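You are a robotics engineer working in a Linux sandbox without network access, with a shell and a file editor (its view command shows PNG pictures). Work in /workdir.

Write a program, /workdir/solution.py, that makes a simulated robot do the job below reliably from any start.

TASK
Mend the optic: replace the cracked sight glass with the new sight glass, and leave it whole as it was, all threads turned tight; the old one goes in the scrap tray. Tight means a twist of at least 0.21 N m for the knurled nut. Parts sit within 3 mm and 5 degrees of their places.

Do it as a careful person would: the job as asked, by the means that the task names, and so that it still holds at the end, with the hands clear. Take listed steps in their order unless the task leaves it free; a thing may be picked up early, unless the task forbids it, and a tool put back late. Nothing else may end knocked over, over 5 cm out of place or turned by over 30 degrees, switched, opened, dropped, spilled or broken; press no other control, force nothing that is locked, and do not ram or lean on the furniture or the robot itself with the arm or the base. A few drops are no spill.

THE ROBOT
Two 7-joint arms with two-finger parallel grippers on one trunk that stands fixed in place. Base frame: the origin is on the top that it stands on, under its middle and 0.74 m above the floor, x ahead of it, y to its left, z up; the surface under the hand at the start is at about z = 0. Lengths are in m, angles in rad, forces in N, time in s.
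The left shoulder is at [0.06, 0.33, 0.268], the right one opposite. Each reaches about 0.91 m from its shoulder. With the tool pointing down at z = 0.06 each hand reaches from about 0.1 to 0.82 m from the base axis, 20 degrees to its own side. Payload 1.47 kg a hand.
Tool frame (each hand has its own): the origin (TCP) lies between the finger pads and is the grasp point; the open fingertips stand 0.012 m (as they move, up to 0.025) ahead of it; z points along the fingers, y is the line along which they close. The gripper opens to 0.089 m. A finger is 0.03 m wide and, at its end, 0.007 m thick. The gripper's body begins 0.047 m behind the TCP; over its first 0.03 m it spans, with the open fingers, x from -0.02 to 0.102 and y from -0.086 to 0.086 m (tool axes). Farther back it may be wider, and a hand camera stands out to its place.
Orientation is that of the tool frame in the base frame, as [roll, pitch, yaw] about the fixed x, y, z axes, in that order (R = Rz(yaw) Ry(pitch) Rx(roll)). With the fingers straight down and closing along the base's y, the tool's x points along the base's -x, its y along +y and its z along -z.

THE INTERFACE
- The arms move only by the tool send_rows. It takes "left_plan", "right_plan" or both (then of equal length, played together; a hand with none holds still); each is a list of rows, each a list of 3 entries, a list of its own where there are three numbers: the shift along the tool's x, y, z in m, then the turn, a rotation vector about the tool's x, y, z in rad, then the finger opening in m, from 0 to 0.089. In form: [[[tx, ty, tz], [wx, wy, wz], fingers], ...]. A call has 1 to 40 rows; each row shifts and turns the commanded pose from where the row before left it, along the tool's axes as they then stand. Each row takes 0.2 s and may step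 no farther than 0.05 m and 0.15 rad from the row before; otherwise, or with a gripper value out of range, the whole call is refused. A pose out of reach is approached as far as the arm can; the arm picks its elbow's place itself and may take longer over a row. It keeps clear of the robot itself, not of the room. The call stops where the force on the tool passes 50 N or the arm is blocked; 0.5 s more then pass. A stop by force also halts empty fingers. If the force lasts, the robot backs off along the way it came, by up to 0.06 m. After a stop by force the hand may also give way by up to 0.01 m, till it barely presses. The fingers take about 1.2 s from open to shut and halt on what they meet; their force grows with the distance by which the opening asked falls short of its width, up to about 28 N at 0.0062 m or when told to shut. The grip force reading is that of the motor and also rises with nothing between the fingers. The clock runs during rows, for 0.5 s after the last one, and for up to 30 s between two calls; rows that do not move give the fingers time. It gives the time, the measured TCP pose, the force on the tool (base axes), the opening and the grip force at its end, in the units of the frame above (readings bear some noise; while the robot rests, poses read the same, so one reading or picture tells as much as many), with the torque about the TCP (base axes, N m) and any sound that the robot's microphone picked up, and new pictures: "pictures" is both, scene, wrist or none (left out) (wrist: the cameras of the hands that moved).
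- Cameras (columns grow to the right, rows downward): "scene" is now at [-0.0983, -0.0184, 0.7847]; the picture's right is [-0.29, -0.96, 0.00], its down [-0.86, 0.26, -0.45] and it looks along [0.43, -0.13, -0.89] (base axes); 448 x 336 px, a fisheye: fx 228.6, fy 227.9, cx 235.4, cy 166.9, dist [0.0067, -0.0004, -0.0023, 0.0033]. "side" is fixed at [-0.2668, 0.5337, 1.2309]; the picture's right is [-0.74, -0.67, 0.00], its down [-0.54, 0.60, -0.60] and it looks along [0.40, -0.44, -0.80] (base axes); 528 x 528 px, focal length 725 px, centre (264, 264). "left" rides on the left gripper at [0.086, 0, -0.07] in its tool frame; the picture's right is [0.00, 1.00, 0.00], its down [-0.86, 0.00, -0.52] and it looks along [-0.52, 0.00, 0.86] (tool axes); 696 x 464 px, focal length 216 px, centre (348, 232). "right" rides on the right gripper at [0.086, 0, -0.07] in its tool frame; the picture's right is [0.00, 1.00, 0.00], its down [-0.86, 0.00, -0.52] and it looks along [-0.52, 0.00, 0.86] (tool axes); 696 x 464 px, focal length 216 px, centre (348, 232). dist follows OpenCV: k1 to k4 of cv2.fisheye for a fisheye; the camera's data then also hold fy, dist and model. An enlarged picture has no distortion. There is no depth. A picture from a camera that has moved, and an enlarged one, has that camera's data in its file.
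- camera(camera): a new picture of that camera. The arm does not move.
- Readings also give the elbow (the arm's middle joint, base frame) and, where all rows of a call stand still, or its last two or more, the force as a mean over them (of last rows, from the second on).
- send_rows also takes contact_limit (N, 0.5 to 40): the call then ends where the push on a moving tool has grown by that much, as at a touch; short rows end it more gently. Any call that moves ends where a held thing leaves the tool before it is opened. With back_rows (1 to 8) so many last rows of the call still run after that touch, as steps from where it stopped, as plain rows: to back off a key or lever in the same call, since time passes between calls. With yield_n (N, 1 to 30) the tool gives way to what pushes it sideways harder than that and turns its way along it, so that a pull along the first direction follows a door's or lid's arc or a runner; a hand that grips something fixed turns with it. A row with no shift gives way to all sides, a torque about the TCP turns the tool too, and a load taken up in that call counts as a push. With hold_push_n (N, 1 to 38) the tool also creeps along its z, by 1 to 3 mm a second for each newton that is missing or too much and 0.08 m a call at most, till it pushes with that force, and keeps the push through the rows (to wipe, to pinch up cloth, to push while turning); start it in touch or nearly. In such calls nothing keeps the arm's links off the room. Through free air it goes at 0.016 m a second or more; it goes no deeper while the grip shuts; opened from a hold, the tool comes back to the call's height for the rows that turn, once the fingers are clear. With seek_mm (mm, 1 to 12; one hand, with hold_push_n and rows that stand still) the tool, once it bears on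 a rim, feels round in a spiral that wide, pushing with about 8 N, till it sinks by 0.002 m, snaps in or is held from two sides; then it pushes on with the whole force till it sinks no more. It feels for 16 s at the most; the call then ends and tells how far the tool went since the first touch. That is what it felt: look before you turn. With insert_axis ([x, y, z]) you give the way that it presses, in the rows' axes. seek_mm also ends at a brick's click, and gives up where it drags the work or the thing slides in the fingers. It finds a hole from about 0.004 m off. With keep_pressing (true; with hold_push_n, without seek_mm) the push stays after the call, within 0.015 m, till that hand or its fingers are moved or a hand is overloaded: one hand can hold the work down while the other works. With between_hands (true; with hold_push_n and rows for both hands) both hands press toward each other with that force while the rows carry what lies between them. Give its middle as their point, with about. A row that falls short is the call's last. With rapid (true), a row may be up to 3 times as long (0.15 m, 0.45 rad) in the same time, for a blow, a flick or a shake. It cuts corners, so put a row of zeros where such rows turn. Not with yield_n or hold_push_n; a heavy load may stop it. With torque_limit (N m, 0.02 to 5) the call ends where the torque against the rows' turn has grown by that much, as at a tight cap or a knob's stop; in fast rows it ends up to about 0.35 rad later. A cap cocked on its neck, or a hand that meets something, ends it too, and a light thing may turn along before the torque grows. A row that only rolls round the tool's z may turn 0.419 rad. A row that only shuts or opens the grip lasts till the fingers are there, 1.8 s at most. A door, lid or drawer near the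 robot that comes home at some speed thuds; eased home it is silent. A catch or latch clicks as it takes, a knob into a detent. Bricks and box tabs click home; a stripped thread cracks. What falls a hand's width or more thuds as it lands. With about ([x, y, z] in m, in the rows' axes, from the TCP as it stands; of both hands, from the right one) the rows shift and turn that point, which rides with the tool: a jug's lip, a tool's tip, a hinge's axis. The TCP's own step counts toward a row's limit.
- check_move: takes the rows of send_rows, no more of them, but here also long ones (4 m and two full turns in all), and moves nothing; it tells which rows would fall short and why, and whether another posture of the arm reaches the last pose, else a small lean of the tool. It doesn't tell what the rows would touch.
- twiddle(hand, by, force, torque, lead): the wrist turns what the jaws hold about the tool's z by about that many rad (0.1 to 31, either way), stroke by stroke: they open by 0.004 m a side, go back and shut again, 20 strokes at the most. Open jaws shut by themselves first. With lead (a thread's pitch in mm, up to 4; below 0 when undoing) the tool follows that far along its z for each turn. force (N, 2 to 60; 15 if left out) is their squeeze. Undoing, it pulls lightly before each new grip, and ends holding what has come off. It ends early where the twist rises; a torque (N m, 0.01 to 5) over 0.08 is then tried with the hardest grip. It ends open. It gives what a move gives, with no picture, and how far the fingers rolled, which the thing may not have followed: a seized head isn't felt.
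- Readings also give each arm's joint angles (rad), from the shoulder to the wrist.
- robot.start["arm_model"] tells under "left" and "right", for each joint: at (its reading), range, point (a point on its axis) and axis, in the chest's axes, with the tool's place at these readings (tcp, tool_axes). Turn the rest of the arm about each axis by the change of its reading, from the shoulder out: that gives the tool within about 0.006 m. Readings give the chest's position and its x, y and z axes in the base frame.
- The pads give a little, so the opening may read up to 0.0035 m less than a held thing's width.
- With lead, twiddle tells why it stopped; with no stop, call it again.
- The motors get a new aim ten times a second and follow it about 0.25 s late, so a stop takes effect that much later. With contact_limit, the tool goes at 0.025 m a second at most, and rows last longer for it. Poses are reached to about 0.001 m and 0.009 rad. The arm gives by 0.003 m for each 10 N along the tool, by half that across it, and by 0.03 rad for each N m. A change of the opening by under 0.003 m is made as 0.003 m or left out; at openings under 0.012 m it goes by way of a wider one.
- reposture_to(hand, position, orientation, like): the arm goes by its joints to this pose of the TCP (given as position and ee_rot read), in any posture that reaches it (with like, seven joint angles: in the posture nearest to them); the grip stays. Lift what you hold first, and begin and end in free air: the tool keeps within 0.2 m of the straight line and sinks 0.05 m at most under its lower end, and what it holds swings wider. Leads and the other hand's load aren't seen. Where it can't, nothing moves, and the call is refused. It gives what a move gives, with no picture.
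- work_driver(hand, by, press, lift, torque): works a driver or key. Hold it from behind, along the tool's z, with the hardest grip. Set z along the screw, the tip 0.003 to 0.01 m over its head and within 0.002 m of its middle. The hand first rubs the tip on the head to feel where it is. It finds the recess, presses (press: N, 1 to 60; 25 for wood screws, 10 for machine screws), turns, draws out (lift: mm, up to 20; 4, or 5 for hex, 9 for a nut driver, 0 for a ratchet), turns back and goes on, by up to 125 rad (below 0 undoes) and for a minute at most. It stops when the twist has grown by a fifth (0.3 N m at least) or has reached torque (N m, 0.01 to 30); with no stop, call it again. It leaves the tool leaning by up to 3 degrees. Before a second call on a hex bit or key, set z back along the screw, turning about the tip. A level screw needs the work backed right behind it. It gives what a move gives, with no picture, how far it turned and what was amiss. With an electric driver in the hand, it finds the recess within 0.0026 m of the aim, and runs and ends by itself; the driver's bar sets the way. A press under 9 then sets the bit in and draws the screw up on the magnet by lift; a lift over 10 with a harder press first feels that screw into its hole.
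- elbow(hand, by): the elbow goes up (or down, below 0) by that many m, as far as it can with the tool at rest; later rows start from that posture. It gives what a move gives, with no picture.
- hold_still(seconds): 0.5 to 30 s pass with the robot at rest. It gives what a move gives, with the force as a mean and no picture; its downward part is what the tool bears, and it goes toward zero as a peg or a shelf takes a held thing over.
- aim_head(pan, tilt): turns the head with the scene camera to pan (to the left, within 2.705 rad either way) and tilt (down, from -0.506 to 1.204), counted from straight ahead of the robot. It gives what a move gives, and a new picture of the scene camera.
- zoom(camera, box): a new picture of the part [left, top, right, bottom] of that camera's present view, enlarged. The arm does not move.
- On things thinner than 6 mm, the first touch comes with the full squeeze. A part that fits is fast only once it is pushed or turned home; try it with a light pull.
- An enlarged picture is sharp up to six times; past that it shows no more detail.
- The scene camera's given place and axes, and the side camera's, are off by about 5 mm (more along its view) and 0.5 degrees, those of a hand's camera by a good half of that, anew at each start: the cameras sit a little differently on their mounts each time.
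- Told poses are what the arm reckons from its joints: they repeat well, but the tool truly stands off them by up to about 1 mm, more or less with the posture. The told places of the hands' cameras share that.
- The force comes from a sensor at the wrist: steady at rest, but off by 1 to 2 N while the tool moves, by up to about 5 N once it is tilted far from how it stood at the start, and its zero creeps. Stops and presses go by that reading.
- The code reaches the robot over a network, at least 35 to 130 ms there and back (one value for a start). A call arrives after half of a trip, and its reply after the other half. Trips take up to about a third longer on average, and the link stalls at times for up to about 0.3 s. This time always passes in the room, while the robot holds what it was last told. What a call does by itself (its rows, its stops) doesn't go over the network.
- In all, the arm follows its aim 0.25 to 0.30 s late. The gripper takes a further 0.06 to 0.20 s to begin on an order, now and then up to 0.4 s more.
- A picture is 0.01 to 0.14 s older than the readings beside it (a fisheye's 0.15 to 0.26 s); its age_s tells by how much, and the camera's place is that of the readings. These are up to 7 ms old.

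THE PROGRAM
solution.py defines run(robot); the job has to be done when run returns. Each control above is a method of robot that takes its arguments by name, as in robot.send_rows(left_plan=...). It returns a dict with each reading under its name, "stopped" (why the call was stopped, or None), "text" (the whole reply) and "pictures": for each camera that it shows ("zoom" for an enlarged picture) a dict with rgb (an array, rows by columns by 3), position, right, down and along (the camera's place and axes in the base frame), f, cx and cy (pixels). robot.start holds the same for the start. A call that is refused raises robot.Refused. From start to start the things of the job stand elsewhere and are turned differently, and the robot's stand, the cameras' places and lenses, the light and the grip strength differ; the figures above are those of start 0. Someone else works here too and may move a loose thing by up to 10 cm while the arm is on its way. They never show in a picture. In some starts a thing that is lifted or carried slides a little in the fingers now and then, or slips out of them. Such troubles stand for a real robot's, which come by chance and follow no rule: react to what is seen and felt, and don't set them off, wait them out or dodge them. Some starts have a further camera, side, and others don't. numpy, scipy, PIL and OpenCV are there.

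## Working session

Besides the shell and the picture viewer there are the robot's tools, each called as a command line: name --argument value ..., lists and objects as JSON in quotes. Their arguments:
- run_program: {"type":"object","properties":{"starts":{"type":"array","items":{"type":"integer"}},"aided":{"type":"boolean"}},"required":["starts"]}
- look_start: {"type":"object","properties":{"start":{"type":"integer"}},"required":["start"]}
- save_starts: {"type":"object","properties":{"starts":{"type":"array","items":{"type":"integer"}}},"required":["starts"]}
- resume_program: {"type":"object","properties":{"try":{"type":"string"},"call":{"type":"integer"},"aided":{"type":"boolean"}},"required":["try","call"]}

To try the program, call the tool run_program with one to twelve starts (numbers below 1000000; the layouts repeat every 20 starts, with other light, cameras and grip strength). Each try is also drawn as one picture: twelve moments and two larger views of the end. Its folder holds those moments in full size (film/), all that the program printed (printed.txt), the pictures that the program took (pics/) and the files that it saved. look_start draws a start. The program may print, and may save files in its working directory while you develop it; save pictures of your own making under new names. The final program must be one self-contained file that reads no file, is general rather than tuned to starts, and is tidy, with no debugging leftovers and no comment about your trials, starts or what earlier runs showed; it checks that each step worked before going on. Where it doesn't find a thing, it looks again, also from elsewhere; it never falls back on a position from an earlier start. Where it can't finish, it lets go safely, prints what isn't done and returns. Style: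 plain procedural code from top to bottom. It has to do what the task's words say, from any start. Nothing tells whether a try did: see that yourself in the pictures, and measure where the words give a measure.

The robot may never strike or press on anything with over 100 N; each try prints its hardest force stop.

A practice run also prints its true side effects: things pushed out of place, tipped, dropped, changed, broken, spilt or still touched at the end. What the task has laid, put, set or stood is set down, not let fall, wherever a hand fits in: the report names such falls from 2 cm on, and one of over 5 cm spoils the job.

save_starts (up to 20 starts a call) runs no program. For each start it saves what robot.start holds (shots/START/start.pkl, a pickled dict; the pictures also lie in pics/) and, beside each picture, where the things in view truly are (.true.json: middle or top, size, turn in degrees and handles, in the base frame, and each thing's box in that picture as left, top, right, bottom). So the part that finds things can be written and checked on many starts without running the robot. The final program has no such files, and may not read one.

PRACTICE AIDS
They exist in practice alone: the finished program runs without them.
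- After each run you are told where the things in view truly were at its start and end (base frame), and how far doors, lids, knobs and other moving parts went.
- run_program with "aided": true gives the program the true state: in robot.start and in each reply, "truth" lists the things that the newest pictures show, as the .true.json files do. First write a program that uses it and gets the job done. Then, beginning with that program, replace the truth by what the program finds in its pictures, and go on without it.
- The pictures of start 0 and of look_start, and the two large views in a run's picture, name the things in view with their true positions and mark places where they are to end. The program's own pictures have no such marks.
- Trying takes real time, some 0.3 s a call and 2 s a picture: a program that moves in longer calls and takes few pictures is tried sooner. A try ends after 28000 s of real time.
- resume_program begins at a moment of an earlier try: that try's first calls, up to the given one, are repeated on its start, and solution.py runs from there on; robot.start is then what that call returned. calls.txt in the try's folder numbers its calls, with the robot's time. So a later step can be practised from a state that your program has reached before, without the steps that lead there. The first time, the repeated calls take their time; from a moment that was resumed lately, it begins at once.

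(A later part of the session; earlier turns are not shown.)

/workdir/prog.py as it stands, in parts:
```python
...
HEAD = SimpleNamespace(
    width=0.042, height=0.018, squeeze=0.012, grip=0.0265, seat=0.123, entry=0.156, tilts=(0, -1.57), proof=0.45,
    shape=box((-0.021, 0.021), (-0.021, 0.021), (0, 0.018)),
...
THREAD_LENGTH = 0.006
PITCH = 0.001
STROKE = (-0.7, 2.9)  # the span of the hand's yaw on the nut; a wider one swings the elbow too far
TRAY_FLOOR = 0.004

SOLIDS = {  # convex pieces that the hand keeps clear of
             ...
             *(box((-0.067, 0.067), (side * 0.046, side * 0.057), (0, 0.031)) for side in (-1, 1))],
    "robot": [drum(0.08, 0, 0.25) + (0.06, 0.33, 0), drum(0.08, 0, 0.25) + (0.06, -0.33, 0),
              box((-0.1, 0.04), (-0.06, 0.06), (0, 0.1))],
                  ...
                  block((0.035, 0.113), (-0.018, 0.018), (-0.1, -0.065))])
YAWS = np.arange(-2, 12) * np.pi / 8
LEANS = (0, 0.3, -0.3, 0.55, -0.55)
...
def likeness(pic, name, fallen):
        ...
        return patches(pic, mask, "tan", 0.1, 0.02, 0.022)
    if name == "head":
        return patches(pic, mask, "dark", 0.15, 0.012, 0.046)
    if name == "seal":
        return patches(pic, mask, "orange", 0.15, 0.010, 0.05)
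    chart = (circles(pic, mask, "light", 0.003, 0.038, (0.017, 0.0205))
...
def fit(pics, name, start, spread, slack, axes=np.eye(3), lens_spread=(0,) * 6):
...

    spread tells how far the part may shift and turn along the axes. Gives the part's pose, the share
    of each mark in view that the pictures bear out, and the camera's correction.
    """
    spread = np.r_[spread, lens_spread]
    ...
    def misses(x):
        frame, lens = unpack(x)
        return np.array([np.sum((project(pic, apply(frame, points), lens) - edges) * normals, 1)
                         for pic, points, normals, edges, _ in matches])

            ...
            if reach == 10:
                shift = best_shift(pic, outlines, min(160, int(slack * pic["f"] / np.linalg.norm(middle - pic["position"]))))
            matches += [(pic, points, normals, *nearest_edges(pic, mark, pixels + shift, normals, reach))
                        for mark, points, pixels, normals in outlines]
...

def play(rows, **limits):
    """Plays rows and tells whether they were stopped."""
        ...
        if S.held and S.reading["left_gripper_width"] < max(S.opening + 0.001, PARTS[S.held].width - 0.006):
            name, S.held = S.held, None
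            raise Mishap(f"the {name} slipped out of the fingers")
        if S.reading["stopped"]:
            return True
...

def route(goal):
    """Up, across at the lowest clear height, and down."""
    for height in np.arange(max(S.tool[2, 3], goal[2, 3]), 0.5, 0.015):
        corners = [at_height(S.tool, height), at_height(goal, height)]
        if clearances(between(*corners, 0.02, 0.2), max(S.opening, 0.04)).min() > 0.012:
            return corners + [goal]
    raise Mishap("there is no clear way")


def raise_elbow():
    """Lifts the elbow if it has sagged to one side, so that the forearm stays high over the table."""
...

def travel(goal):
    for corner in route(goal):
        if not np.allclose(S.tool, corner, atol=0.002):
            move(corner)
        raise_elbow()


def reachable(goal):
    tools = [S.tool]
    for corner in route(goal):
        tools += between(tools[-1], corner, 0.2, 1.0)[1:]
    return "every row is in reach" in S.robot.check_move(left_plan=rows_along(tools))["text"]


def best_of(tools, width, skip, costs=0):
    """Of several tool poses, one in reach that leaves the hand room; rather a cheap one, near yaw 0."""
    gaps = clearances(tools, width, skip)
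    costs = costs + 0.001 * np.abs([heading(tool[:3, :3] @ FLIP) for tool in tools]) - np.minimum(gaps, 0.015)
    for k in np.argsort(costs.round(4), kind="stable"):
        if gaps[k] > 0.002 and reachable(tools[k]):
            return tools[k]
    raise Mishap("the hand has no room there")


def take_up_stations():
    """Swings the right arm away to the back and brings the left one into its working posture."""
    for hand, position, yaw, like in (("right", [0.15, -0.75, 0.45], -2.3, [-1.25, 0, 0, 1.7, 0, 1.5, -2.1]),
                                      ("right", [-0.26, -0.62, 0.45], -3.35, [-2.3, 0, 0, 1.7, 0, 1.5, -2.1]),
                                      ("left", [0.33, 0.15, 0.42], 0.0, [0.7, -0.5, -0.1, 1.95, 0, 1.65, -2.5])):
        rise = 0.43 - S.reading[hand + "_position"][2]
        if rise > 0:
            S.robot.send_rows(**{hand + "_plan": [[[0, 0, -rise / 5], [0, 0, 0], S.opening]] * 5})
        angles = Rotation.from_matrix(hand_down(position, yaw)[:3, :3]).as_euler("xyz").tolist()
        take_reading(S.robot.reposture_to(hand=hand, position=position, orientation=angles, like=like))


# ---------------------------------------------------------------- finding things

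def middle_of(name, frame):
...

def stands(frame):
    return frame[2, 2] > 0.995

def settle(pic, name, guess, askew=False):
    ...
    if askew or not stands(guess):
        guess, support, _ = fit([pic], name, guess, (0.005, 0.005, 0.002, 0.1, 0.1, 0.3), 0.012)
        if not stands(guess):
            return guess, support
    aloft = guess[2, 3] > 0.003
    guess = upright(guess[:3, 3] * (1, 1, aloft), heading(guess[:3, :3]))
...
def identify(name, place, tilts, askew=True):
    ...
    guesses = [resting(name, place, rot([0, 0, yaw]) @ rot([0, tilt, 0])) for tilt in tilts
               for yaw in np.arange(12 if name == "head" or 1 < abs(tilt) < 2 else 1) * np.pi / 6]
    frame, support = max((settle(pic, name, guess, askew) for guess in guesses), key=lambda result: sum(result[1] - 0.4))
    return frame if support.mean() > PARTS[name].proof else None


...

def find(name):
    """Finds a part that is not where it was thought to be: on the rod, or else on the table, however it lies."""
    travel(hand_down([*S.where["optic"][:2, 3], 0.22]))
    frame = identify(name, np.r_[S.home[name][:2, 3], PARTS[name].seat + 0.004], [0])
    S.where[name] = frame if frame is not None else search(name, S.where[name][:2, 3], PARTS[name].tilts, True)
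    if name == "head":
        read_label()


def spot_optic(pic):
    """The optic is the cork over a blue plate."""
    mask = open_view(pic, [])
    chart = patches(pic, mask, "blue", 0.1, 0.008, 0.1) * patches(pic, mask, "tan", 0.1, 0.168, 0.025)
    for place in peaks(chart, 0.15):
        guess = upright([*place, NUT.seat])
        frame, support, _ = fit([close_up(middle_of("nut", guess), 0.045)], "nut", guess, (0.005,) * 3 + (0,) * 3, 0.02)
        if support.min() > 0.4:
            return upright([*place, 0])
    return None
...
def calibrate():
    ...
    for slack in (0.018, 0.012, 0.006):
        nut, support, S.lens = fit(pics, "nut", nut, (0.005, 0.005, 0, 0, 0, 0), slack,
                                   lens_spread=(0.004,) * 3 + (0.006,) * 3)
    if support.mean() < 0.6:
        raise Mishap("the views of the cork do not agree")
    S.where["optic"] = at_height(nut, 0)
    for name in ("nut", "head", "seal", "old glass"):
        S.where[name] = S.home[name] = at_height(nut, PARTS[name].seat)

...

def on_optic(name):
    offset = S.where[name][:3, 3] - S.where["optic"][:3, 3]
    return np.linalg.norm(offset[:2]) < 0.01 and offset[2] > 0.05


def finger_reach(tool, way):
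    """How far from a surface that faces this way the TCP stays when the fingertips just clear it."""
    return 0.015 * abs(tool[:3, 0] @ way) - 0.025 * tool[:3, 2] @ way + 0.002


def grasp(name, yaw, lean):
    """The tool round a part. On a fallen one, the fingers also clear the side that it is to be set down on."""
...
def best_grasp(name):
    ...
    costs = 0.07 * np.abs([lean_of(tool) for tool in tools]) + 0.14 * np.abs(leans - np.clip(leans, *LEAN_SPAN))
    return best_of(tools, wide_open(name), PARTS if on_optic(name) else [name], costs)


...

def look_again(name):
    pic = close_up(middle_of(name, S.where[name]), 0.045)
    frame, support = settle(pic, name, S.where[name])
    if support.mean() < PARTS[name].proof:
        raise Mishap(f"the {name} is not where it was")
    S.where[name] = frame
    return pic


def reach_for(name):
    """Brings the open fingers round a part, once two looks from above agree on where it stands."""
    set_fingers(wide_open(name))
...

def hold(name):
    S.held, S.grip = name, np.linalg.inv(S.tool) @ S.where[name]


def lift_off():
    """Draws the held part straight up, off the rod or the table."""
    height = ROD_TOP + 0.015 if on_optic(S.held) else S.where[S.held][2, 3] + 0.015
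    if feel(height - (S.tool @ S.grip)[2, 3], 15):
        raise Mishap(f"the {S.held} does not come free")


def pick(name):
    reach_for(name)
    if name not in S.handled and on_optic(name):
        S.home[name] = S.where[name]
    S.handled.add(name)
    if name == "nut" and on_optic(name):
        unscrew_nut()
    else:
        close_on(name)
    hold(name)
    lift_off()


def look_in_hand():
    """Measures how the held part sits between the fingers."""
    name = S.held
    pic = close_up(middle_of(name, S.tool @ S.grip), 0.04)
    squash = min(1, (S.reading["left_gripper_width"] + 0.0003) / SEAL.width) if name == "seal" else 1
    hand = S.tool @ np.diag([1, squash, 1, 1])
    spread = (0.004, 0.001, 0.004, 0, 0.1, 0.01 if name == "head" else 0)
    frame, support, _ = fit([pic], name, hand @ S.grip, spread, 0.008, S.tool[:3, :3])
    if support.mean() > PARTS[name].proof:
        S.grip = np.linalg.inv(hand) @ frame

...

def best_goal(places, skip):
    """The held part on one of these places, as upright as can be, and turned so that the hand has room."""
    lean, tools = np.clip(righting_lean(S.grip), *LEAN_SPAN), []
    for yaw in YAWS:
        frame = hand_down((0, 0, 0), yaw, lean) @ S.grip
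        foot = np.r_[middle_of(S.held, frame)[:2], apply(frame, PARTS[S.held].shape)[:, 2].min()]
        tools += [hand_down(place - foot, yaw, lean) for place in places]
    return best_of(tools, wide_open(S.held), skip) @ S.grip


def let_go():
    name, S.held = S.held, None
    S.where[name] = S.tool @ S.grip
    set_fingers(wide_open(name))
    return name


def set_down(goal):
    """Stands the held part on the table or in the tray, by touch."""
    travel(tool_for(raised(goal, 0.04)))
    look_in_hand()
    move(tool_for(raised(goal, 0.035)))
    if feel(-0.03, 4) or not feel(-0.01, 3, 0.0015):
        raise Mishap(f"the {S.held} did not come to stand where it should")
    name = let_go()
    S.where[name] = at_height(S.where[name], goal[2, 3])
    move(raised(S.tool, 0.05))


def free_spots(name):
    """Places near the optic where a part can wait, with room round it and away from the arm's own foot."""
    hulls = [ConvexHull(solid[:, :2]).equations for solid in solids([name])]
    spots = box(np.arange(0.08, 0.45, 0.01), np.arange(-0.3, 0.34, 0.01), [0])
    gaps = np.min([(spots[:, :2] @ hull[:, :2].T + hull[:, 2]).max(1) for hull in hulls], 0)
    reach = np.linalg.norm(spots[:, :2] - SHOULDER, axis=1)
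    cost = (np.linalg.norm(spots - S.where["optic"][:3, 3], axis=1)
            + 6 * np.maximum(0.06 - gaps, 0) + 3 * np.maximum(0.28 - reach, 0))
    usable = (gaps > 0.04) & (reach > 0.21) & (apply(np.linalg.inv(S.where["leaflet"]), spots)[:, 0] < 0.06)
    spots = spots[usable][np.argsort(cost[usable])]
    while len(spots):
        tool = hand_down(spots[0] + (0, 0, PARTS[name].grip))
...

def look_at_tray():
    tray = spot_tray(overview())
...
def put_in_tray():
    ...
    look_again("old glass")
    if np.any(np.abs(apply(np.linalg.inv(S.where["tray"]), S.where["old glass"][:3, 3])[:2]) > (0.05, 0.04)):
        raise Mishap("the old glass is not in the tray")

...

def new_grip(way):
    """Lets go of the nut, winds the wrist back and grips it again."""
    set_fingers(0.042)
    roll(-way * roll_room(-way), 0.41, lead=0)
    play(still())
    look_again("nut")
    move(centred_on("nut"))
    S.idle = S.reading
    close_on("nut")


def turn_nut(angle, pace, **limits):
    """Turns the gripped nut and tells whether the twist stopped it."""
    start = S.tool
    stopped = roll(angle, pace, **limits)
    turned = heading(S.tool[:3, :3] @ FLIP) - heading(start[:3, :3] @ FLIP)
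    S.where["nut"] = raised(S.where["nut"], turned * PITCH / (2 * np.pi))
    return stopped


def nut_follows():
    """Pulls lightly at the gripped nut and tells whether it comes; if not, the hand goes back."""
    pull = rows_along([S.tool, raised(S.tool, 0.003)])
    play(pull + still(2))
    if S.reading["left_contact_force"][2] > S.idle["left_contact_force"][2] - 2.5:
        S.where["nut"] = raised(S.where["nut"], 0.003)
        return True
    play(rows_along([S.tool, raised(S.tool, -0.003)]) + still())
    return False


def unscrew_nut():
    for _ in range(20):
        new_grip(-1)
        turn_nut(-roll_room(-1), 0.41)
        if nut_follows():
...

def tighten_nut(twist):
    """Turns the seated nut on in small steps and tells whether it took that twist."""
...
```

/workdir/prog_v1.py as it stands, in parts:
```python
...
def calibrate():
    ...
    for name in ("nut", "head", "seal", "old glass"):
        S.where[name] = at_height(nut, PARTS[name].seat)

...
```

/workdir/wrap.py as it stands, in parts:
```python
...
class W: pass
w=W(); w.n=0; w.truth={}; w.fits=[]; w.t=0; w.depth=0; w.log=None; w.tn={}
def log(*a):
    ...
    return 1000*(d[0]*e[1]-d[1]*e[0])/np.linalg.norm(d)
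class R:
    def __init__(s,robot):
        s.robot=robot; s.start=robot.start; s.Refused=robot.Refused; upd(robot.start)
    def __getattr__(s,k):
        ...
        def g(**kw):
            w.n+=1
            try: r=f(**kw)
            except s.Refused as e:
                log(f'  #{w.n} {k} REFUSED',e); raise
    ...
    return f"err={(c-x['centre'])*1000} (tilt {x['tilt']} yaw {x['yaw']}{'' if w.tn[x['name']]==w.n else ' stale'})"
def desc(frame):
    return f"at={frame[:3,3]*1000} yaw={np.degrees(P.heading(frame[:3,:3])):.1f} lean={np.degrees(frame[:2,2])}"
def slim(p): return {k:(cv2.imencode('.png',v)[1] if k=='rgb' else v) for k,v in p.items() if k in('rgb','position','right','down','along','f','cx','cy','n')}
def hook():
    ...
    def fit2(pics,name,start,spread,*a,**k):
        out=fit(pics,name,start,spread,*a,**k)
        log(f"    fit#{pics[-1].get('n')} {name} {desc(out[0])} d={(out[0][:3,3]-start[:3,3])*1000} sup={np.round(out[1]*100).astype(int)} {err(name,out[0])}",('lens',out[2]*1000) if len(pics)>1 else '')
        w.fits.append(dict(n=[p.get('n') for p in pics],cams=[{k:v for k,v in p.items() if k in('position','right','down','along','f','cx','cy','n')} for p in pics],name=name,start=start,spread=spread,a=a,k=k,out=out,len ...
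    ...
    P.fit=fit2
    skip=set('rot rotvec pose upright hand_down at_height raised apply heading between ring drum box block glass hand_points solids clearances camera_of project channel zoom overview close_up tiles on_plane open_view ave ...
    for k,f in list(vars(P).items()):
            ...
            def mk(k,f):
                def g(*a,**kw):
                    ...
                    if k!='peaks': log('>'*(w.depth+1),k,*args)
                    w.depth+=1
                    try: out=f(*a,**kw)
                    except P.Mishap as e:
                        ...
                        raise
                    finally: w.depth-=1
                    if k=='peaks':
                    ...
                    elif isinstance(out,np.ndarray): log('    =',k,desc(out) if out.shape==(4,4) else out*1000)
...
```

View /workdir/v/a.png

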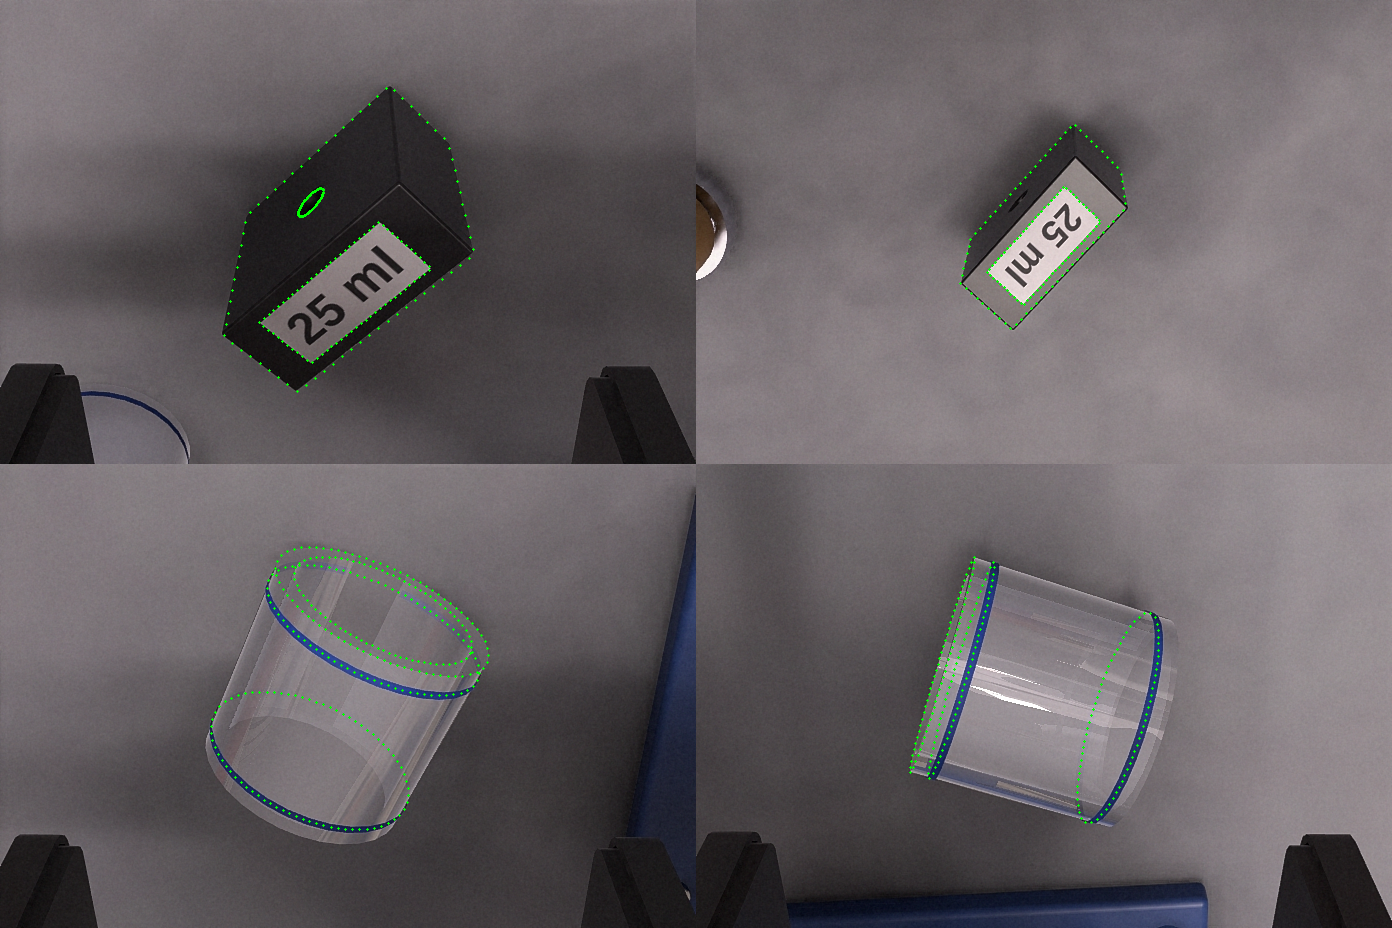

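```bash
cd /workdir && cp prog.py prog_v3a.py && python3 - <<'EOF'
s=open('prog.py').read()
def rep(a,b,n=1):
    global s
    assert s.count(a)==n,(s.count(a),a)
    s=s.replace(a,b)
def between(a,b,new):
    global s
    i=s.index(a); j=s.index(b,i) if b else len(s)
    s=s[:i]+new+s[j:]

rep('tilts=(0, -1.57), proof=0.45','tilts=(0, -1.57, 1.57), proof=0.45')
# fit: one merit
rep('''    spread tells how far the part may shift and turn along the axes. Gives the part's pose, the share
    of each mark in view that the pictures bear out, and the camera's correction.
''','''    spread tells how far the part may shift and turn along the axes. Gives the part's pose, its merit
    (above 0 if the pictures bear out enough of the marks in view) and the camera's correction.
''')
rep('''                shift = best_shift(pic, outlines, min(160, int(slack * pic["f"] / np.linalg.norm(middle - pic["position"]))))
''','''                scale = pic["f"] / np.linalg.norm(middle - pic["position"])
                shift = best_shift(pic, outlines, min(160, int(slack * scale)))
''')
rep('''    frame, lens = unpack(x)
    return frame, support, lens
''','''    sizes = [np.linalg.norm(np.ptp(mark.points, axis=0)) for mark in marks]
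    frame, lens = unpack(x)
    return frame, (support - PARTS[name].proof) @ sizes, lens
''')
rep('''            name, S.held = S.held, None
            raise Mishap(f"the {name} slipped out of the fingers")
''','''            raise Mishap(f"the {release()} slipped out of the fingers")
''')
rep('''def play(rows, **limits):''','''def release():
    """Notes that the held part has left the fingers, and gives its name."""
    name, S.held = S.held, None
    S.where[name] = S.tool @ S.grip
    return name


def play(rows, **limits):''')
between('def route(goal):','def raise_elbow','''def route(goal):
    """Up, across at the lowest clear height, and down; nothing if there is no clear way."""
    for height in np.arange(max(S.tool[2, 3], goal[2, 3]), 0.5, 0.015):
        corners = [at_height(S.tool, height), at_height(goal, height)]
        if clearances(between(*corners, 0.02, 0.2), max(S.opening, 0.04)).min() > 0.012:
            return corners + [goal]
    return []


''')
between('def travel(goal):','# ---------------------------------------------------------------- finding things','''def travel(goal):
    corners = route(goal)
    if not corners:
        raise Mishap("there is no clear way")
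    for corner in corners:
        if not np.allclose(S.tool[:3, 3], corner[:3, 3], atol=0.002) or not np.allclose(S.tool, corner, atol=0.01):
            move(corner)
        raise_elbow()


def reachable(goal):
    tools = [S.tool]
    for corner in route(goal):
        tools += between(tools[-1], corner, 0.2, 1.0)[1:]
    return len(tools) > 1 and "every row is in reach" in S.robot.check_move(left_plan=rows_along(tools))["text"]


def best_of(tools, width, skip, costs):
    """Of several tool poses, one in reach that leaves the hand room; rather a cheap one, easy on the wrist."""
    gaps = clearances(tools, width, skip)
    strain = [0.001 * abs(heading(tool[:3, :3] @ FLIP)) - 0.02 * tool[:2, 2] @ (tool[:2, 3] - SHOULDER)
              for tool in tools]
    for k in np.argsort((costs + strain - np.minimum(gaps, 0.015)).round(4), kind="stable"):
        if gaps[k] > 0.002 and reachable(tools[k]):
            return tools[k]
    raise Mishap("the hand has no room there")


def take_station(hand, position, yaw, like):
    """Lifts an empty hand high over the table, then takes its arm to a set posture."""
    axes = Rotation.from_euler("xyz", S.reading[hand + "_ee_rot"]).as_matrix()
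    rise = max(0.0, 0.43 - S.reading[hand + "_position"][2])
    S.robot.send_rows(**{hand + "_plan": [[(axes[2] * rise / 10).tolist(), [0, 0, 0], S.opening]] * 10})
    angles = Rotation.from_matrix(hand_down(position, yaw)[:3, :3]).as_euler("xyz").tolist()
    take_reading(S.robot.reposture_to(hand=hand, position=position, orientation=angles, like=like))


''')
rep('''YAWS = np.arange(-2, 12)''','''RIGHT_STATIONS = [([0.15, -0.75, 0.45], -2.3, [-1.25, 0, 0, 1.7, 0, 1.5, -2.1]),  # its way to the back, out of the way
                  ([-0.26, -0.62, 0.45], -3.35, [-2.3, 0, 0, 1.7, 0, 1.5, -2.1])]
LEFT_STATION = ([0.33, 0.15, 0.42], 0.0, [0.7, -0.5, -0.1, 1.95, 0, 1.65, -2.5])
YAWS = np.arange(-2, 12)''')
rep("return frame[2, 2] > 0.995","return frame[2, 2] > 0.985")
rep('''        guess, support, _ = fit([pic], name, guess, (0.005, 0.005, 0.002, 0.1, 0.1, 0.3), 0.012)
        if not stands(guess):
            return guess, support
''','''        guess, merit, _ = fit([pic], name, guess, (0.005, 0.005, 0.002, 0.1, 0.1, 0.3), 0.012)
        if not stands(guess):
            return guess, merit
''')
rep('''               for yaw in np.arange(12 if name == "head" or 1 < abs(tilt) < 2 else 1) * np.pi / 6]
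    frame, support = max((settle(pic, name, guess, askew) for guess in guesses), key=lambda result: sum(result[1] - 0.4))
    return frame if support.mean() > PARTS[name].proof else None
''','''               for yaw in np.arange(24 if name == "head" else 48 if 1 < tilt < 2 else 1) * np.pi / 24]
    frame, merit = max((settle(pic, name, guess, askew) for guess in guesses), key=lambda result: result[1])
    return frame if merit > 0 else None
''')
between('def find(name):','def spot_optic','''def find(name):
    """Finds a part that is not where it was thought to be: on the rod, or else on the table, however it lies."""
    take_station("left", *LEFT_STATION)
    frame = None
    if on_optic(name):
        travel(hand_down([*S.where["optic"][:2, 3], 0.22]))
        frame = identify(name, S.where["optic"][:3, 3] + UP * (PARTS[name].seat + 0.004), [0])
    S.where[name] = frame if frame is not None else search(name, S.where[name][:2, 3], PARTS[name].tilts, True)
    if name == "head" and S.label is not None:
        read_label()


''')
rep('''        frame, support, _ = fit([close_up(middle_of("nut", guess), 0.045)], "nut", guess, (0.005,) * 3 + (0,) * 3, 0.02)
        if support.min() > 0.4:
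''','''        if fit([close_up(middle_of("nut", guess), 0.045)], "nut", guess, (0.005,) * 3 + (0,) * 3, 0.02)[1] > 0:
''')
rep('''        nut, support, S.lens = fit(pics, "nut", nut, (0.005, 0.005, 0, 0, 0, 0), slack,
                                   lens_spread=(0.004,) * 3 + (0.006,) * 3)
    if support.mean() < 0.6:
''','''        nut, merit, S.lens = fit(pics, "nut", nut, (0.005, 0.005, 0, 0, 0, 0), slack,
                                 lens_spread=(0.004,) * 3 + (0.006,) * 3)
    if merit < 0:
''')
rep("S.where[name] = S.home[name] = at_height(nut, PARTS[name].seat)","S.where[name] = at_height(nut, PARTS[name].seat)")
rep('''def on_optic(name):
    offset = S.where[name][:3, 3] - S.where["optic"][:3, 3]
    return np.linalg.norm(offset[:2]) < 0.01 and offset[2] > 0.05


''','')
rep('''def stands(frame):''','''def on_optic(name):
    offset = S.where[name][:3, 3] - S.where["optic"][:3, 3]
    return np.linalg.norm(offset[:2]) < 0.01 and offset[2] > 0.05


def in_tray(name):
    place = apply(np.linalg.inv(S.where["tray"]), middle_of(name, S.where[name]))
    return np.all(np.abs(place) < (0.05, 0.04, 0.035))


def stands(frame):''')
rep('''    return best_of(tools, wide_open(name), PARTS if on_optic(name) else [name], costs)
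''','''    if name == "head":
        costs += [0.003 * tool[:3, 0] @ S.where[name][:3, 0] for tool in tools]  # the camera on the label's side
    return best_of(tools, wide_open(name), PARTS if on_optic(name) else [name], costs)
''')
rep('''    frame, support = settle(pic, name, S.where[name])
    if support.mean() < PARTS[name].proof:
''','''    frame, merit = settle(pic, name, S.where[name])
    if merit < 0:
''')
rep('''    look_again(name)
    move(centred_on(name))


def close_on''','''    pic = look_again(name)
    move(centred_on(name))
    return pic


def close_on''')
rep('''"""Brings the open fingers round a part, once two looks from above agree on where it stands."""''','''"""Brings the open fingers round a part, once two looks agree on where it is; gives the last picture."""''')
between('def hold(name):','def look_in_hand','''def hold(name):
    """Notes how a part sits in the shut fingers, which have squared it between them."""
    grip = np.linalg.inv(S.tool) @ S.where[name]
    middle, turn = middle_of(name, grip), rot(np.cross(grip[:3, 2], grip[:3, 2] * (1, 0, 1)))
    S.held, S.grip = name, pose(middle - turn @ middle, turn) @ grip


def let_go():
    name = release()
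    set_fingers(wide_open(name))
    return name


def lift_off():
    """Draws the held part straight up, off the rod or the table."""
    rise = ROD_TOP + 0.015 - (S.tool @ S.grip)[2, 3] if on_optic(S.held) else 0.015
    if feel(rise, 15):
        raise Mishap(f"the {let_go()} does not come free")


def pick(name):
    pic = reach_for(name)
    S.home.setdefault(name, S.where[name])
    if name == "head" and S.label is None:
        S.label = label_in(pic, S.where[name])
    if name == "nut" and on_optic(name):
        unscrew_nut()
    else:
        close_on(name)
    hold(name)
    lift_off()


''')
rep('''    frame, support, _ = fit([pic], name, hand @ S.grip, spread, 0.008, S.tool[:3, :3])
    if support.mean() > PARTS[name].proof:
''','''    frame, merit, _ = fit([pic], name, hand @ S.grip, spread, 0.008, S.tool[:3, :3])
    if merit > 0:
''')
between('def best_goal(','def look_at_tray','''def best_goal(places, skip):
    """The held part on one of these places, rather an early one, as upright as can be and with room for the hand."""
    lean, tools = np.clip(righting_lean(S.grip), *LEAN_SPAN), []
    for yaw in YAWS:
        frame = hand_down((0, 0, 0), yaw, lean) @ S.grip
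        foot = np.r_[middle_of(S.held, frame)[:2], apply(frame, PARTS[S.held].shape)[:, 2].min()]
        tools += [hand_down(place - foot, yaw, lean) for place in places]
    return best_of(tools, wide_open(S.held), skip, np.tile(0.0005 * np.arange(len(places)), len(YAWS))) @ S.grip


def set_down(goal):
    """Stands the held part on the table or in the tray, by touch."""
    travel(tool_for(raised(goal, 0.045)))
    look_in_hand()
    move(tool_for(raised(goal, 0.04)))
    if feel(-0.03, 4) or not feel(-0.02, 3, 0.0015):
        S.where["obstacle"] = upright([*goal[:2, 3], 0])
        raise Mishap(f"the {S.held} did not come to stand where it should")
    name = let_go()
    S.where[name] = at_height(S.where[name], goal[2, 3])
    move(raised(S.tool, 0.05))


def free_spots(count=8):
    """Places near the optic where a part can wait, with room round it and away from the arm's foot; best first."""
    hulls = [ConvexHull(solid[:, :2]).equations for solid in solids()]
    spots = box(np.arange(0.08, 0.45, 0.01), np.arange(-0.3, 0.34, 0.01), [0])
    gaps = np.min([(spots[:, :2] @ hull[:, :2].T + hull[:, 2]).max(1) for hull in hulls], 0)
    reach = np.linalg.norm(spots[:, :2] - SHOULDER, axis=1)
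    costs = (np.linalg.norm(spots - S.where["optic"][:3, 3], axis=1)
             + 6 * np.maximum(0.06 - gaps, 0) + 3 * np.maximum(0.28 - reach, 0))
    usable = (gaps > 0.04) & (reach > 0.21) & (apply(np.linalg.inv(S.where["leaflet"]), spots)[:, 0] < 0.06)
    best = []
    for spot in spots[usable][np.argsort(costs[usable])]:
        if len(best) < count and all(np.linalg.norm(spot - other) > 0.045 for other in best):
            best.append(spot)
    return best


def put_aside():
    set_down(best_goal(free_spots(), []))


def tray_goal():
    return best_goal(apply(S.where["tray"], box((0, -0.02, 0.02), (0, -0.01, 0.01), [TRAY_FLOOR])), ["tray"])


''')
rep('''    if np.any(np.abs(apply(np.linalg.inv(S.where["tray"]), S.where["old glass"][:3, 3])[:2]) > (0.05, 0.04)):
''','''    if not in_tray("old glass"):
''')
rep('''    look_again(name)
    change = np.linalg.inv(S.home[name]) @ S.where[name]
    turn = abs(rotvec(change[:3, :3])[2]) if name == "head" else 0
    if abs(change[2, 3]) > 0.0018 or np.linalg.norm(change[:2, 3]) > 0.003 or turn > 0.05:
        raise Mishap(f"the {name} does not sit as it should")
    move(at_height(S.tool, ROD_TOP + 0.06))
''','''    look_again(name)
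    change = np.linalg.inv(S.home[name]) @ S.where[name]
    turn = abs(rotvec(change[:3, :3])[2]) if name == "head" else 0
    if abs(change[2, 3]) > 0.0018 or np.linalg.norm(change[:2, 3]) > 0.003 or turn > 0.05:
        raise Mishap(f"the {name} does not sit as it should")
    move(at_height(S.tool, ROD_TOP + 0.06))
    if name == "head":
        read_label()
        if np.linalg.norm(rotvec(S.home[name][:3, :3].T @ S.where[name][:3, :3])) > 0.5:
            raise Mishap("the head is the wrong way round")
''')
rep('''    "robot": [drum''','''    "obstacle": [drum(0.03, 0, 0.04)],
    "robot": [drum''')
between('def new_grip(way):','def unscrew_nut','''def new_grip(way):
    """Lets go of the nut, winds the wrist back and grips it again, on the rod's axis."""
    set_fingers(0.042)
    roll(-way * roll_room(-way), 0.41, lead=0)
    play(still())
    look_again("nut")
    S.where["nut"] = at_height(S.where["optic"], S.where["nut"][2, 3])
    move(centred_on("nut"))
    S.idle_twist = S.reading["left_ft_torque"][2]
    close_on("nut")


def turn_nut(angle, pace, **limits):
    """Turns the gripped nut and tells whether the twist stopped it."""
    start = S.tool
    stopped = roll(angle, pace, **limits)
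    turned = heading(S.tool[:3, :3] @ FLIP) - heading(start[:3, :3] @ FLIP)
    S.where["nut"] = raised(S.where["nut"], turned * PITCH / (2 * np.pi))
    if abs(turned) > 2.5:  # the nut has led the hand about half way round the rod
        S.where["optic"][:2, 3] = (start[:2, 3] + S.tool[:2, 3]) / 2
    return stopped


def nut_follows():
    """Pulls lightly at the gripped nut and tells whether it comes; if not, the hand goes back."""
    height = S.tool[2, 3]
    play(rows_along([S.tool, raised(S.tool, 0.003)]) + still(2))
    if S.tool[2, 3] > height + 0.0015:
        S.where["nut"] = raised(S.where["nut"], S.tool[2, 3] - height)
        return True
    play(rows_along([S.tool, raised(S.tool, -0.003)]) + still())
    return False


''')
between('def tighten_nut(',None,'''def tighten_nut(twists):
    """Turns the seated nut on in small steps, noting each twist; tells whether it has come tight."""
    for _ in range(min(30, int(roll_room(1) / 0.035))):
        turn_nut(0.035, 0.05)
        twists.append(S.reading["left_ft_torque"][2] - S.idle_twist)
        steady = np.convolve(twists, (0.5, 0.5), "valid")
        if steady[-1] > FULL_TWIST or max(steady[:-20], default=0) > LEAST_TWIST:
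            return True
    return False


def screw_on_nut():
    """Sets the nut on its thread, runs it down stroke by stroke and tightens it."""
    lower_onto_optic(THREAD_LENGTH)
    look_again(let_go())
    if S.where["nut"][2, 3] < S.home["nut"][2, 3] + THREAD_LENGTH / 2:
        raise Mishap("the nut has missed its thread")
    twists = [0.0]
    for _ in range(24):
        new_grip(1)
        if turn_nut(roll_room(1), 0.2, torque_limit=0.1) and tighten_nut(twists):
            set_fingers(wide_open("nut"))
            return check_seat("nut")
    raise Mishap("the nut does not come tight")


# ---------------------------------------------------------------- the job

def withdraw(name):
    """Lifts the hand clear of everything, with what it holds."""
    if not S.held:
        set_fingers(max(S.opening, wide_open(name)))
    feel(max(0.0, 0.21 - S.tool[2, 3]), 15)


def transfer(name, place):
    """Picks a part up and hands it to place(). A fallen part is stood up first; a mishap means starting anew."""
    for attempt in range(10):
        try:
            if attempt:
                withdraw(name)
                if S.held:
                    put_aside()
                find(name)
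                if place is put_in_tray and in_tray(name):
                    return
            pick(name)
            if S.grip[2, 2] < -0.98:
                return place()
        except (Mishap, S.robot.Refused) as mishap:
            print(f"Setback: {mishap}.")
    raise Mishap(f"the {name} could not be moved")


def look_round():
    for station in RIGHT_STATIONS:
        take_station("right", *station)
    take_station("left", *LEFT_STATION)
    survey()
    calibrate()
    S.where["new glass"] = search("new glass", S.where["optic"][:2, 3])


def stop_safely():
    """Sets down what the hand still holds and lifts the hand clear."""
    try:
        withdraw("seal")
        if S.held:
            put_aside()
        withdraw("seal")
    except (Mishap, S.robot.Refused) as mishap:
        print(f"The hand is not clear: {mishap}.")


def run(robot):
    S.robot, S.white, S.lens, S.mounts, S.label = robot, None, np.zeros(6), [], None
    S.where, S.home, S.held, S.grip, S.opening = {"robot": pose()}, {}, None, None, 0.089
    take_reading(robot.start)
    steps = [("take off", "nut", put_aside), ("take off", "head", put_aside), ("take off", "seal", put_aside),
             ("scrap", "old glass", put_in_tray), ("fit", "new glass", put_back), ("fit", "seal", put_back),
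             ("fit", "head", put_back), ("screw on", "nut", screw_on_nut)]
    try:
        look_round()
        while steps:
            transfer(*steps[0][1:])
            S.home["new glass"] = S.home.get("old glass")
            steps.pop(0)
        move(raised(S.tool, 0.12))
        print("The new glass is in, the nut is tight and the old glass is in the tray.")
    except (Mishap, robot.Refused) as mishap:
        print(f"Stopped, as {mishap}. Still to do:", ", ".join(f"{verb} the {name}" for verb, name, _ in steps))
        stop_safely()
''')
rep('''PITCH = 0.001
''','''PITCH = 0.001
FULL_TWIST = 0.42  # N m, twice what counts as tight
LEAST_TWIST = 0.25  # N m; from here the hand turns on only so far, since the fingers may slip before the full twist
''')
open('prog.py','w').write(s)

w=open('wrap.py').read()
w=w.replace("sup={np.round(out[1]*100).astype(int)}","merit={out[1]*1000:.0f}")
w=w.replace("        log(f\"    fit#","        if w.quiet: return out\n        log(f\"    fit#")
w=w.replace("w=W(); w.n=0;","w=W(); w.quiet=0; w.n=0;")
w=w.replace("raise_elbow turn_nut'.split())","raise_elbow turn_nut shows stands settle resting label_in in_tray release'.split())")
w=w.replace("                    w.depth+=1\n","                    w.depth+=1; q=w.quiet; w.quiet=q or (k=='identify' and (len(a[2])>1 or a[0]=='head'))\n")
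w=w.replace("finally: w.depth-=1","finally: w.depth-=1; w.quiet=q")
w=w.replace("log('    =',k,desc(out) if out.shape==(4,4) else out*1000)","log('    =',k,desc(out) if out.shape==(4,4) else out*1000,err(a[0],out) if k=='identify' else '')")
w=w.replace("def desc(frame):\n    return f\"at={frame[:3,3]*1000} yaw={np.degrees(P.heading(frame[:3,:3])):.1f} lean={np.degrees(frame[:2,2])}\"","def desc(frame):\n    return f\"at={frame[:3,3]*1000} yaw={np.degrees(P.heading(frame[:3,:3])):.1f} \"+(f\"lean={np.degrees(frame[:2,2])}\" if abs(frame[2,2])>0.98 else '')+(f\"tilt={np.degrees(np.arccos(np.clip(frame[2,2],-1,1))):.0f} az={np.degrees(np.arctan2(frame[1,2],frame[0,2])):.0f}\" if frame[2,2]<=0.98 else '')")
open('wrap.py','w').write(w)
EOF
rm -f UNDO; cp sol_dev.py solution.py; python3 -c "import prog, wrap" && awk 'length>120' prog.py; cat sup.py; ls runs | tail -40 | tr '\n' ' '
```

```text
from off import *
import sys,collections
D=collections.defaultdict(list)
for run in sorted(glob.glob(sys.argv[1])):
    try: Fs=fits(run)
    except Exception: continue
    for F in Fs:
        if len(F['n'])>1 or not F['truth']: continue
        fr=F['out'][0]; c=P.middle_of(F['name'],fr)
        ok=np.linalg.norm(c-F['truth']['centre'])<0.008
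        far=np.linalg.norm(F['cams'][0]['position']-c)>0.22
        key=(F['name'].split()[-1],'held' if F['held'] else 'far' if far else 'near',ok)
        D[key].append((F['out'][1],run[5:],F['n'][0]))
for k in sorted(D):
    a=np.array([x[0] for x in D[k]])*100
    print(k,len(a),'min',a.min(0).round().astype(int),'med',np.median(a,0).round().astype(int),'max',a.max(0).round().astype(int),'| worst' if k[2] else '| best',[(r,n,(s*100).round().astype(int).tolist()) for s,r,n in sorted(D[k],key=lambda x:x[0].mean()*(1 if k[2] else -1))[:2]])
015_start43 015_start44 015_start45 015_start46 015_start47 015_start48 015_start49 016_start45 017_start62 017_start65 017_start67 017_start69 017_start70 017_start71 017_start72 017_start73 017_start74 017_start76 017_start78 017_start79 018_start69 019_start69 020_start70 021_start69 021_start71 021_start80 021_start81 021_start82 021_start83 021_start84 021_start85 021_start86 021_start89 021_start91 021_start93 022_start80 023_start80 024_start84 025_start84 026_start84 
```

```bash
cd /workdir && python3 - <<'EOF'
s=open('prog.py').read()
s=s.replace('''    S.home.setdefault(name, S.where[name])
''','''    S.home.setdefault(name, S.home["old glass"] if name == "new glass" else S.where[name])
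''').replace('''            S.home["new glass"] = S.home.get("old glass")
''','')
open('prog.py','w').write(s)
EOF
cat > t_merit.py <<'EOF'
from off import *
import sys,collections,multiprocessing as mp
def one(run):
    out=[]
    try: Fs=fits(run)
    except Exception: return out
    lab=None
    for F in Fs:
        if len(F['n'])>1 or not F['truth']: continue
        setup(F); p=pic(run,F['cams'][0]); name=F['name']
        if F['held']: fr,m,_=P.fit([p],name,F['start'],F['spread'],*F['a'],**F['k'])
        else: fr,m=P.settle(p,name,F['start'])
        c=P.middle_of(name,fr)
        ok=np.linalg.norm(c-F['truth']['centre'])<0.008
        far=np.linalg.norm(F['cams'][0]['position']-c)>0.22
        marks=[k for k in P.PARTS[name].marks if P.shows(p,k,fr)]
        mean=m/sum(np.linalg.norm(np.ptp(k.points,axis=0)) for k in marks)+P.PARTS[name].proof
        L=None
        if name=='head' and ok and not F['held'] and P.shows(p,P.HEAD.marks[1],fr):
            tw=fr@P.pose(P.UP*0.018,P.rot([np.pi,0,0]))
            L=(P.label_in(p,fr),P.label_in(p,P.settle(p,'head',tw)[0]),fr[2,3]>0.1,F['cams'][0]['position'][2]-fr[2,3])
        out.append(((name.split()[-1],'held' if F['held'] else 'far' if far else 'near',bool(ok)),round(mean,2),run[5:],F['n'][0],L))
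    return out
if __name__=='__main__':
    R=mp.Pool(8).map(one,sorted(glob.glob('runs/021_*')+glob.glob('runs/017_*')))
    D=collections.defaultdict(list)
    for r in R:
        for k,m,run,n,L in r: D[k].append((m,run,n))
    for k in sorted(D):
        a=sorted(D[k],reverse=not k[2]); print(k,len(a),'med',np.median([x[0] for x in a]),[(float(x[0]),x[1],x[2]) for x in a[:5]])
    for r in R:
        Ls=[x[4] for x in r if x[4]]
        if len(Ls)>2:
            ref=Ls[2][0]; print(r[0][2],' '.join(f'{L[0]@ref:.2f}/{L[1]@ref:.2f}' for L in Ls))
EOF
nproc; time OMP_NUM_THREADS=1 python3 t_merit.py
```

```text
2
('glass', 'far', False) 3 med 0.18 [(0.23, '021_start84', 32), (0.18, '017_start73', 33), (0.17, '017_start73', 32)]
('glass', 'far', True) 37 med 0.6 [(0.32, '017_start73', 31), (0.39, '017_start62', 30), (0.4, '021_start82', 31), (0.44, '017_start78', 32), (0.45, '021_start93', 31)]
('glass', 'held', True) 85 med 0.69 [(0.64, '017_start74', 217), (0.64, '017_start76', 221), (0.65, '017_start72', 217), (0.65, '021_start69', 265), (0.65, '021_start89', 251)]
('glass', 'near', False) 3 med 0.13 [(0.2, '017_start76', 196), (0.13, '017_start76', 191), (0.12, '017_start65', 205)]
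('glass', 'near', True) 128 med 0.71 [(0.5, '021_start83', 230), (0.5, '021_start83', 232), (0.51, '017_start74', 180), (0.53, '017_start71', 172), (0.53, '021_start71', 218)]
('head', 'far', False) 6 med 0.06 [(0.27, '021_start81', 192), (0.11, '021_start81', 193), (0.06, '021_start81', 201), (0.06, '021_start81', 191), (-0.0, '021_start81', 202)]
('head', 'far', True) 4 med 0.885 [(0.88, '017_start71', 267), (0.88, '017_start71', 297), (0.89, '017_start71', 282), (1.0, '021_start81', 209)]
('head', 'held', True) 76 med 0.865 [(0.77, '017_start72', 144), (0.78, '021_start89', 313), (0.78, '021_start89', 315), (0.79, '021_start89', 178), (0.79, '021_start89', 311)]
('head', 'near', False) 5 med 0.07 [(0.08, '021_start81', 183), (0.08, '017_start71', 289), (0.07, '017_start71', 274), (0.07, '017_start71', 259), (0.0, '017_start71', 253)]
('head', 'near', True) 125 med 0.97 [(0.82, '017_start78', 258), (0.82, '021_start83', 341), (0.88, '017_start74', 256), (0.88, '021_start82', 312), (0.89, '017_start72', 280)]
('nut', 'far', False) 50 med 0.28500000000000003 [(1.0, '017_start73', 8), (0.99, '021_start80', 7), (0.98, '021_start82', 8), (0.98, '017_start78', 8), (0.52, '021_start93', 178)]
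('nut', 'far', True) 32 med 0.95 [(0.19, '021_start89', 445), (0.22, '021_start89', 356), (0.22, '021_start89', 400), (0.22, '021_start89', 438), (0.24, '021_start89', 491)]
('nut', 'held', True) 86 med 0.93 [(0.83, '021_start81', 378), (0.85, '021_start81', 376), (0.87, '017_start73', 282), (0.87, '017_start73', 284), (0.87, '017_start73', 286)]
('nut', 'near', False) 8 med 0.16 [(0.22, '021_start89', 386), (0.22, '021_start89', 340), (0.2, '021_start89', 475), (0.2, '021_start89', 430), (0.12, '021_start93', 276)]
('nut', 'near', True) 670 med 0.94 [(0.74, '021_start89', 326), (0.77, '021_start71', 317), (0.78, '017_start65', 301), (0.78, '021_start89', 324), (0.79, '021_start71', 319)]
('seal', 'far', True) 2 med 0.8 [(0.77, '017_start72', 246), (0.83, '021_start83', 297)]
('seal', 'held', True) 86 med 0.97 [(0.87, '021_start81', 249), (0.9, '021_start83', 219), (0.92, '017_start76', 155), (0.92, '021_start82', 222), (0.92, '021_start84', 219)]
('seal', 'near', False) 5 med 0.24 [(0.86, '017_start72', 230), (0.25, '017_start72', 239), (0.24, '021_start83', 289), (0.06, '017_start72', 233), (0.03, '021_start83', 283)]
('seal', 'near', True) 128 med 0.92 [(0.7, '021_start83', 305), (0.75, '021_start83', 303), (0.79, '017_start72', 252), (0.8, '021_start83', 307), (0.81, '021_start85', 298)]
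017_start62 0.99/0.77 0.97/0.77 1.00/0.74 0.98/0.75 0.97/0.79
017_start65 0.99/0.80 0.98/0.80 1.00/0.78 0.99/0.77 0.98/0.79
017_start67 0.99/0.77 0.97/0.76 1.00/0.76 0.98/0.75 0.97/0.76
017_start70 0.99/0.79 0.98/0.79 1.00/0.75 0.99/0.73 0.97/0.79
017_start72 0.99/0.76 0.97/0.78 1.00/0.73 0.98/0.72 0.97/0.78
017_start73 0.99/0.76 0.96/0.77 1.00/0.72 0.98/0.75 0.97/0.77
017_start76 0.99/0.76 0.97/0.79 1.00/0.75 0.98/0.76 0.97/0.79
017_start78 0.99/0.76 0.97/0.77 1.00/0.72 0.98/0.72 0.97/0.77
017_start79 0.99/0.77 0.97/0.78 1.00/0.74 0.98/0.72 0.97/0.79
021_start69 0.98/0.80 0.98/0.80 1.00/0.82 0.96/0.80 0.96/0.80 0.99/0.80 1.00/0.81
021_start71 0.99/0.82 0.99/0.83 1.00/0.83 0.97/0.79 0.97/0.80 0.99/0.81 1.00/0.83
021_start80 0.99/0.79 0.99/0.78 1.00/0.78 0.98/0.77 0.98/0.78 0.99/0.78 1.00/0.78
021_start81 0.99/0.81 0.98/0.82 1.00/0.81 0.96/0.78 0.96/0.77 0.99/0.77 0.96/0.77 0.96/0.78 0.99/0.79 1.00/0.82
021_start82 0.98/0.79 0.98/0.79 1.00/0.81 0.97/0.76 0.97/0.78 0.99/0.77 1.00/0.81
021_start83 0.99/0.80 0.99/0.79 1.00/0.80 0.97/0.77 0.97/0.76 0.99/0.76 1.00/0.80
021_start84 0.98/0.80 0.98/0.79 1.00/0.79 0.97/0.78 0.97/0.78 0.99/0.75 1.00/0.79
021_start85 0.98/0.80 0.99/0.80 1.00/0.81 0.97/0.77 0.97/0.78 0.99/0.74 1.00/0.81
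021_start89 0.99/0.79 0.99/0.79 1.00/0.80 0.98/0.77 0.98/0.78 0.99/0.79 1.00/0.80
021_start91 0.99/0.79 0.99/0.78 1.00/0.80 0.98/0.79 0.98/0.79 0.99/0.77 1.00/0.79
real	1m2.194s
user	1m57.372s
sys	0m3.399s
```

```bash
cd /workdir && python3 - <<'EOF'
w=open('wrap.py').read()
w=w.replace('''            try: r=f(**kw)
''','''            try: r=drop(s.robot,kw) if k=='send_rows' and due(kw) else f(**kw)
''')
w=w.replace('''class R:
''','''w.drops={}; w.tr=-1; w.cnt=0
def due(kw):
    rows=kw.get('left_plan',[])
    if not getattr(P.S,'held',None) or w.tr not in w.drops or len(rows)<4 or 'hold_push_n' in kw: return False
    w.cnt+=1
    return w.cnt>w.drops[w.tr][0]
def drop(robot,kw):
    _,frac=w.drops.pop(w.tr); rows=kw['left_plan']; o=P.S.opening; z=[0,0,0]
    r=robot.send_rows(left_plan=rows[:max(1,int(len(rows)*frac))]+[[z,z,min(0.089,P.PARTS[P.S.held].width+0.012)]]*2+[[z,z,o]]); w.n+=0
    log('!!! TEST DROP',P.S.held,np.array(r['left_position'])*1000); print('test drop',P.S.held,round(r['left_position'][2],3))
    return r
class R:
''')
w=w.replace("                    w.depth+=1; q=","                    if k=='transfer': w.tr+=1; w.cnt=0\n                    w.depth+=1; q=")
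w=w.replace('''    r=R(robot)
''','''    r=R(robot)
    if os.path.exists('/workdir/DROPS') and not body:
        rng=np.random.default_rng(int(robot.start['pictures']['left']['rgb'].sum()))
        cfg=json.load(open('/workdir/DROPS'))
        w.drops={int(t):(int(rng.integers(*cfg['call'])),rng.uniform(0.1,1)) for t in rng.choice(cfg['of'],cfg['n'],replace=False)}; log('DROPS',w.drops)
''')
open('wrap.py','w').write(w)
EOF
echo '{"of":[0,1,2,3,5,6,7],"n":2,"call":[0,3]}' > DROPS
```

```text
(no output)
```

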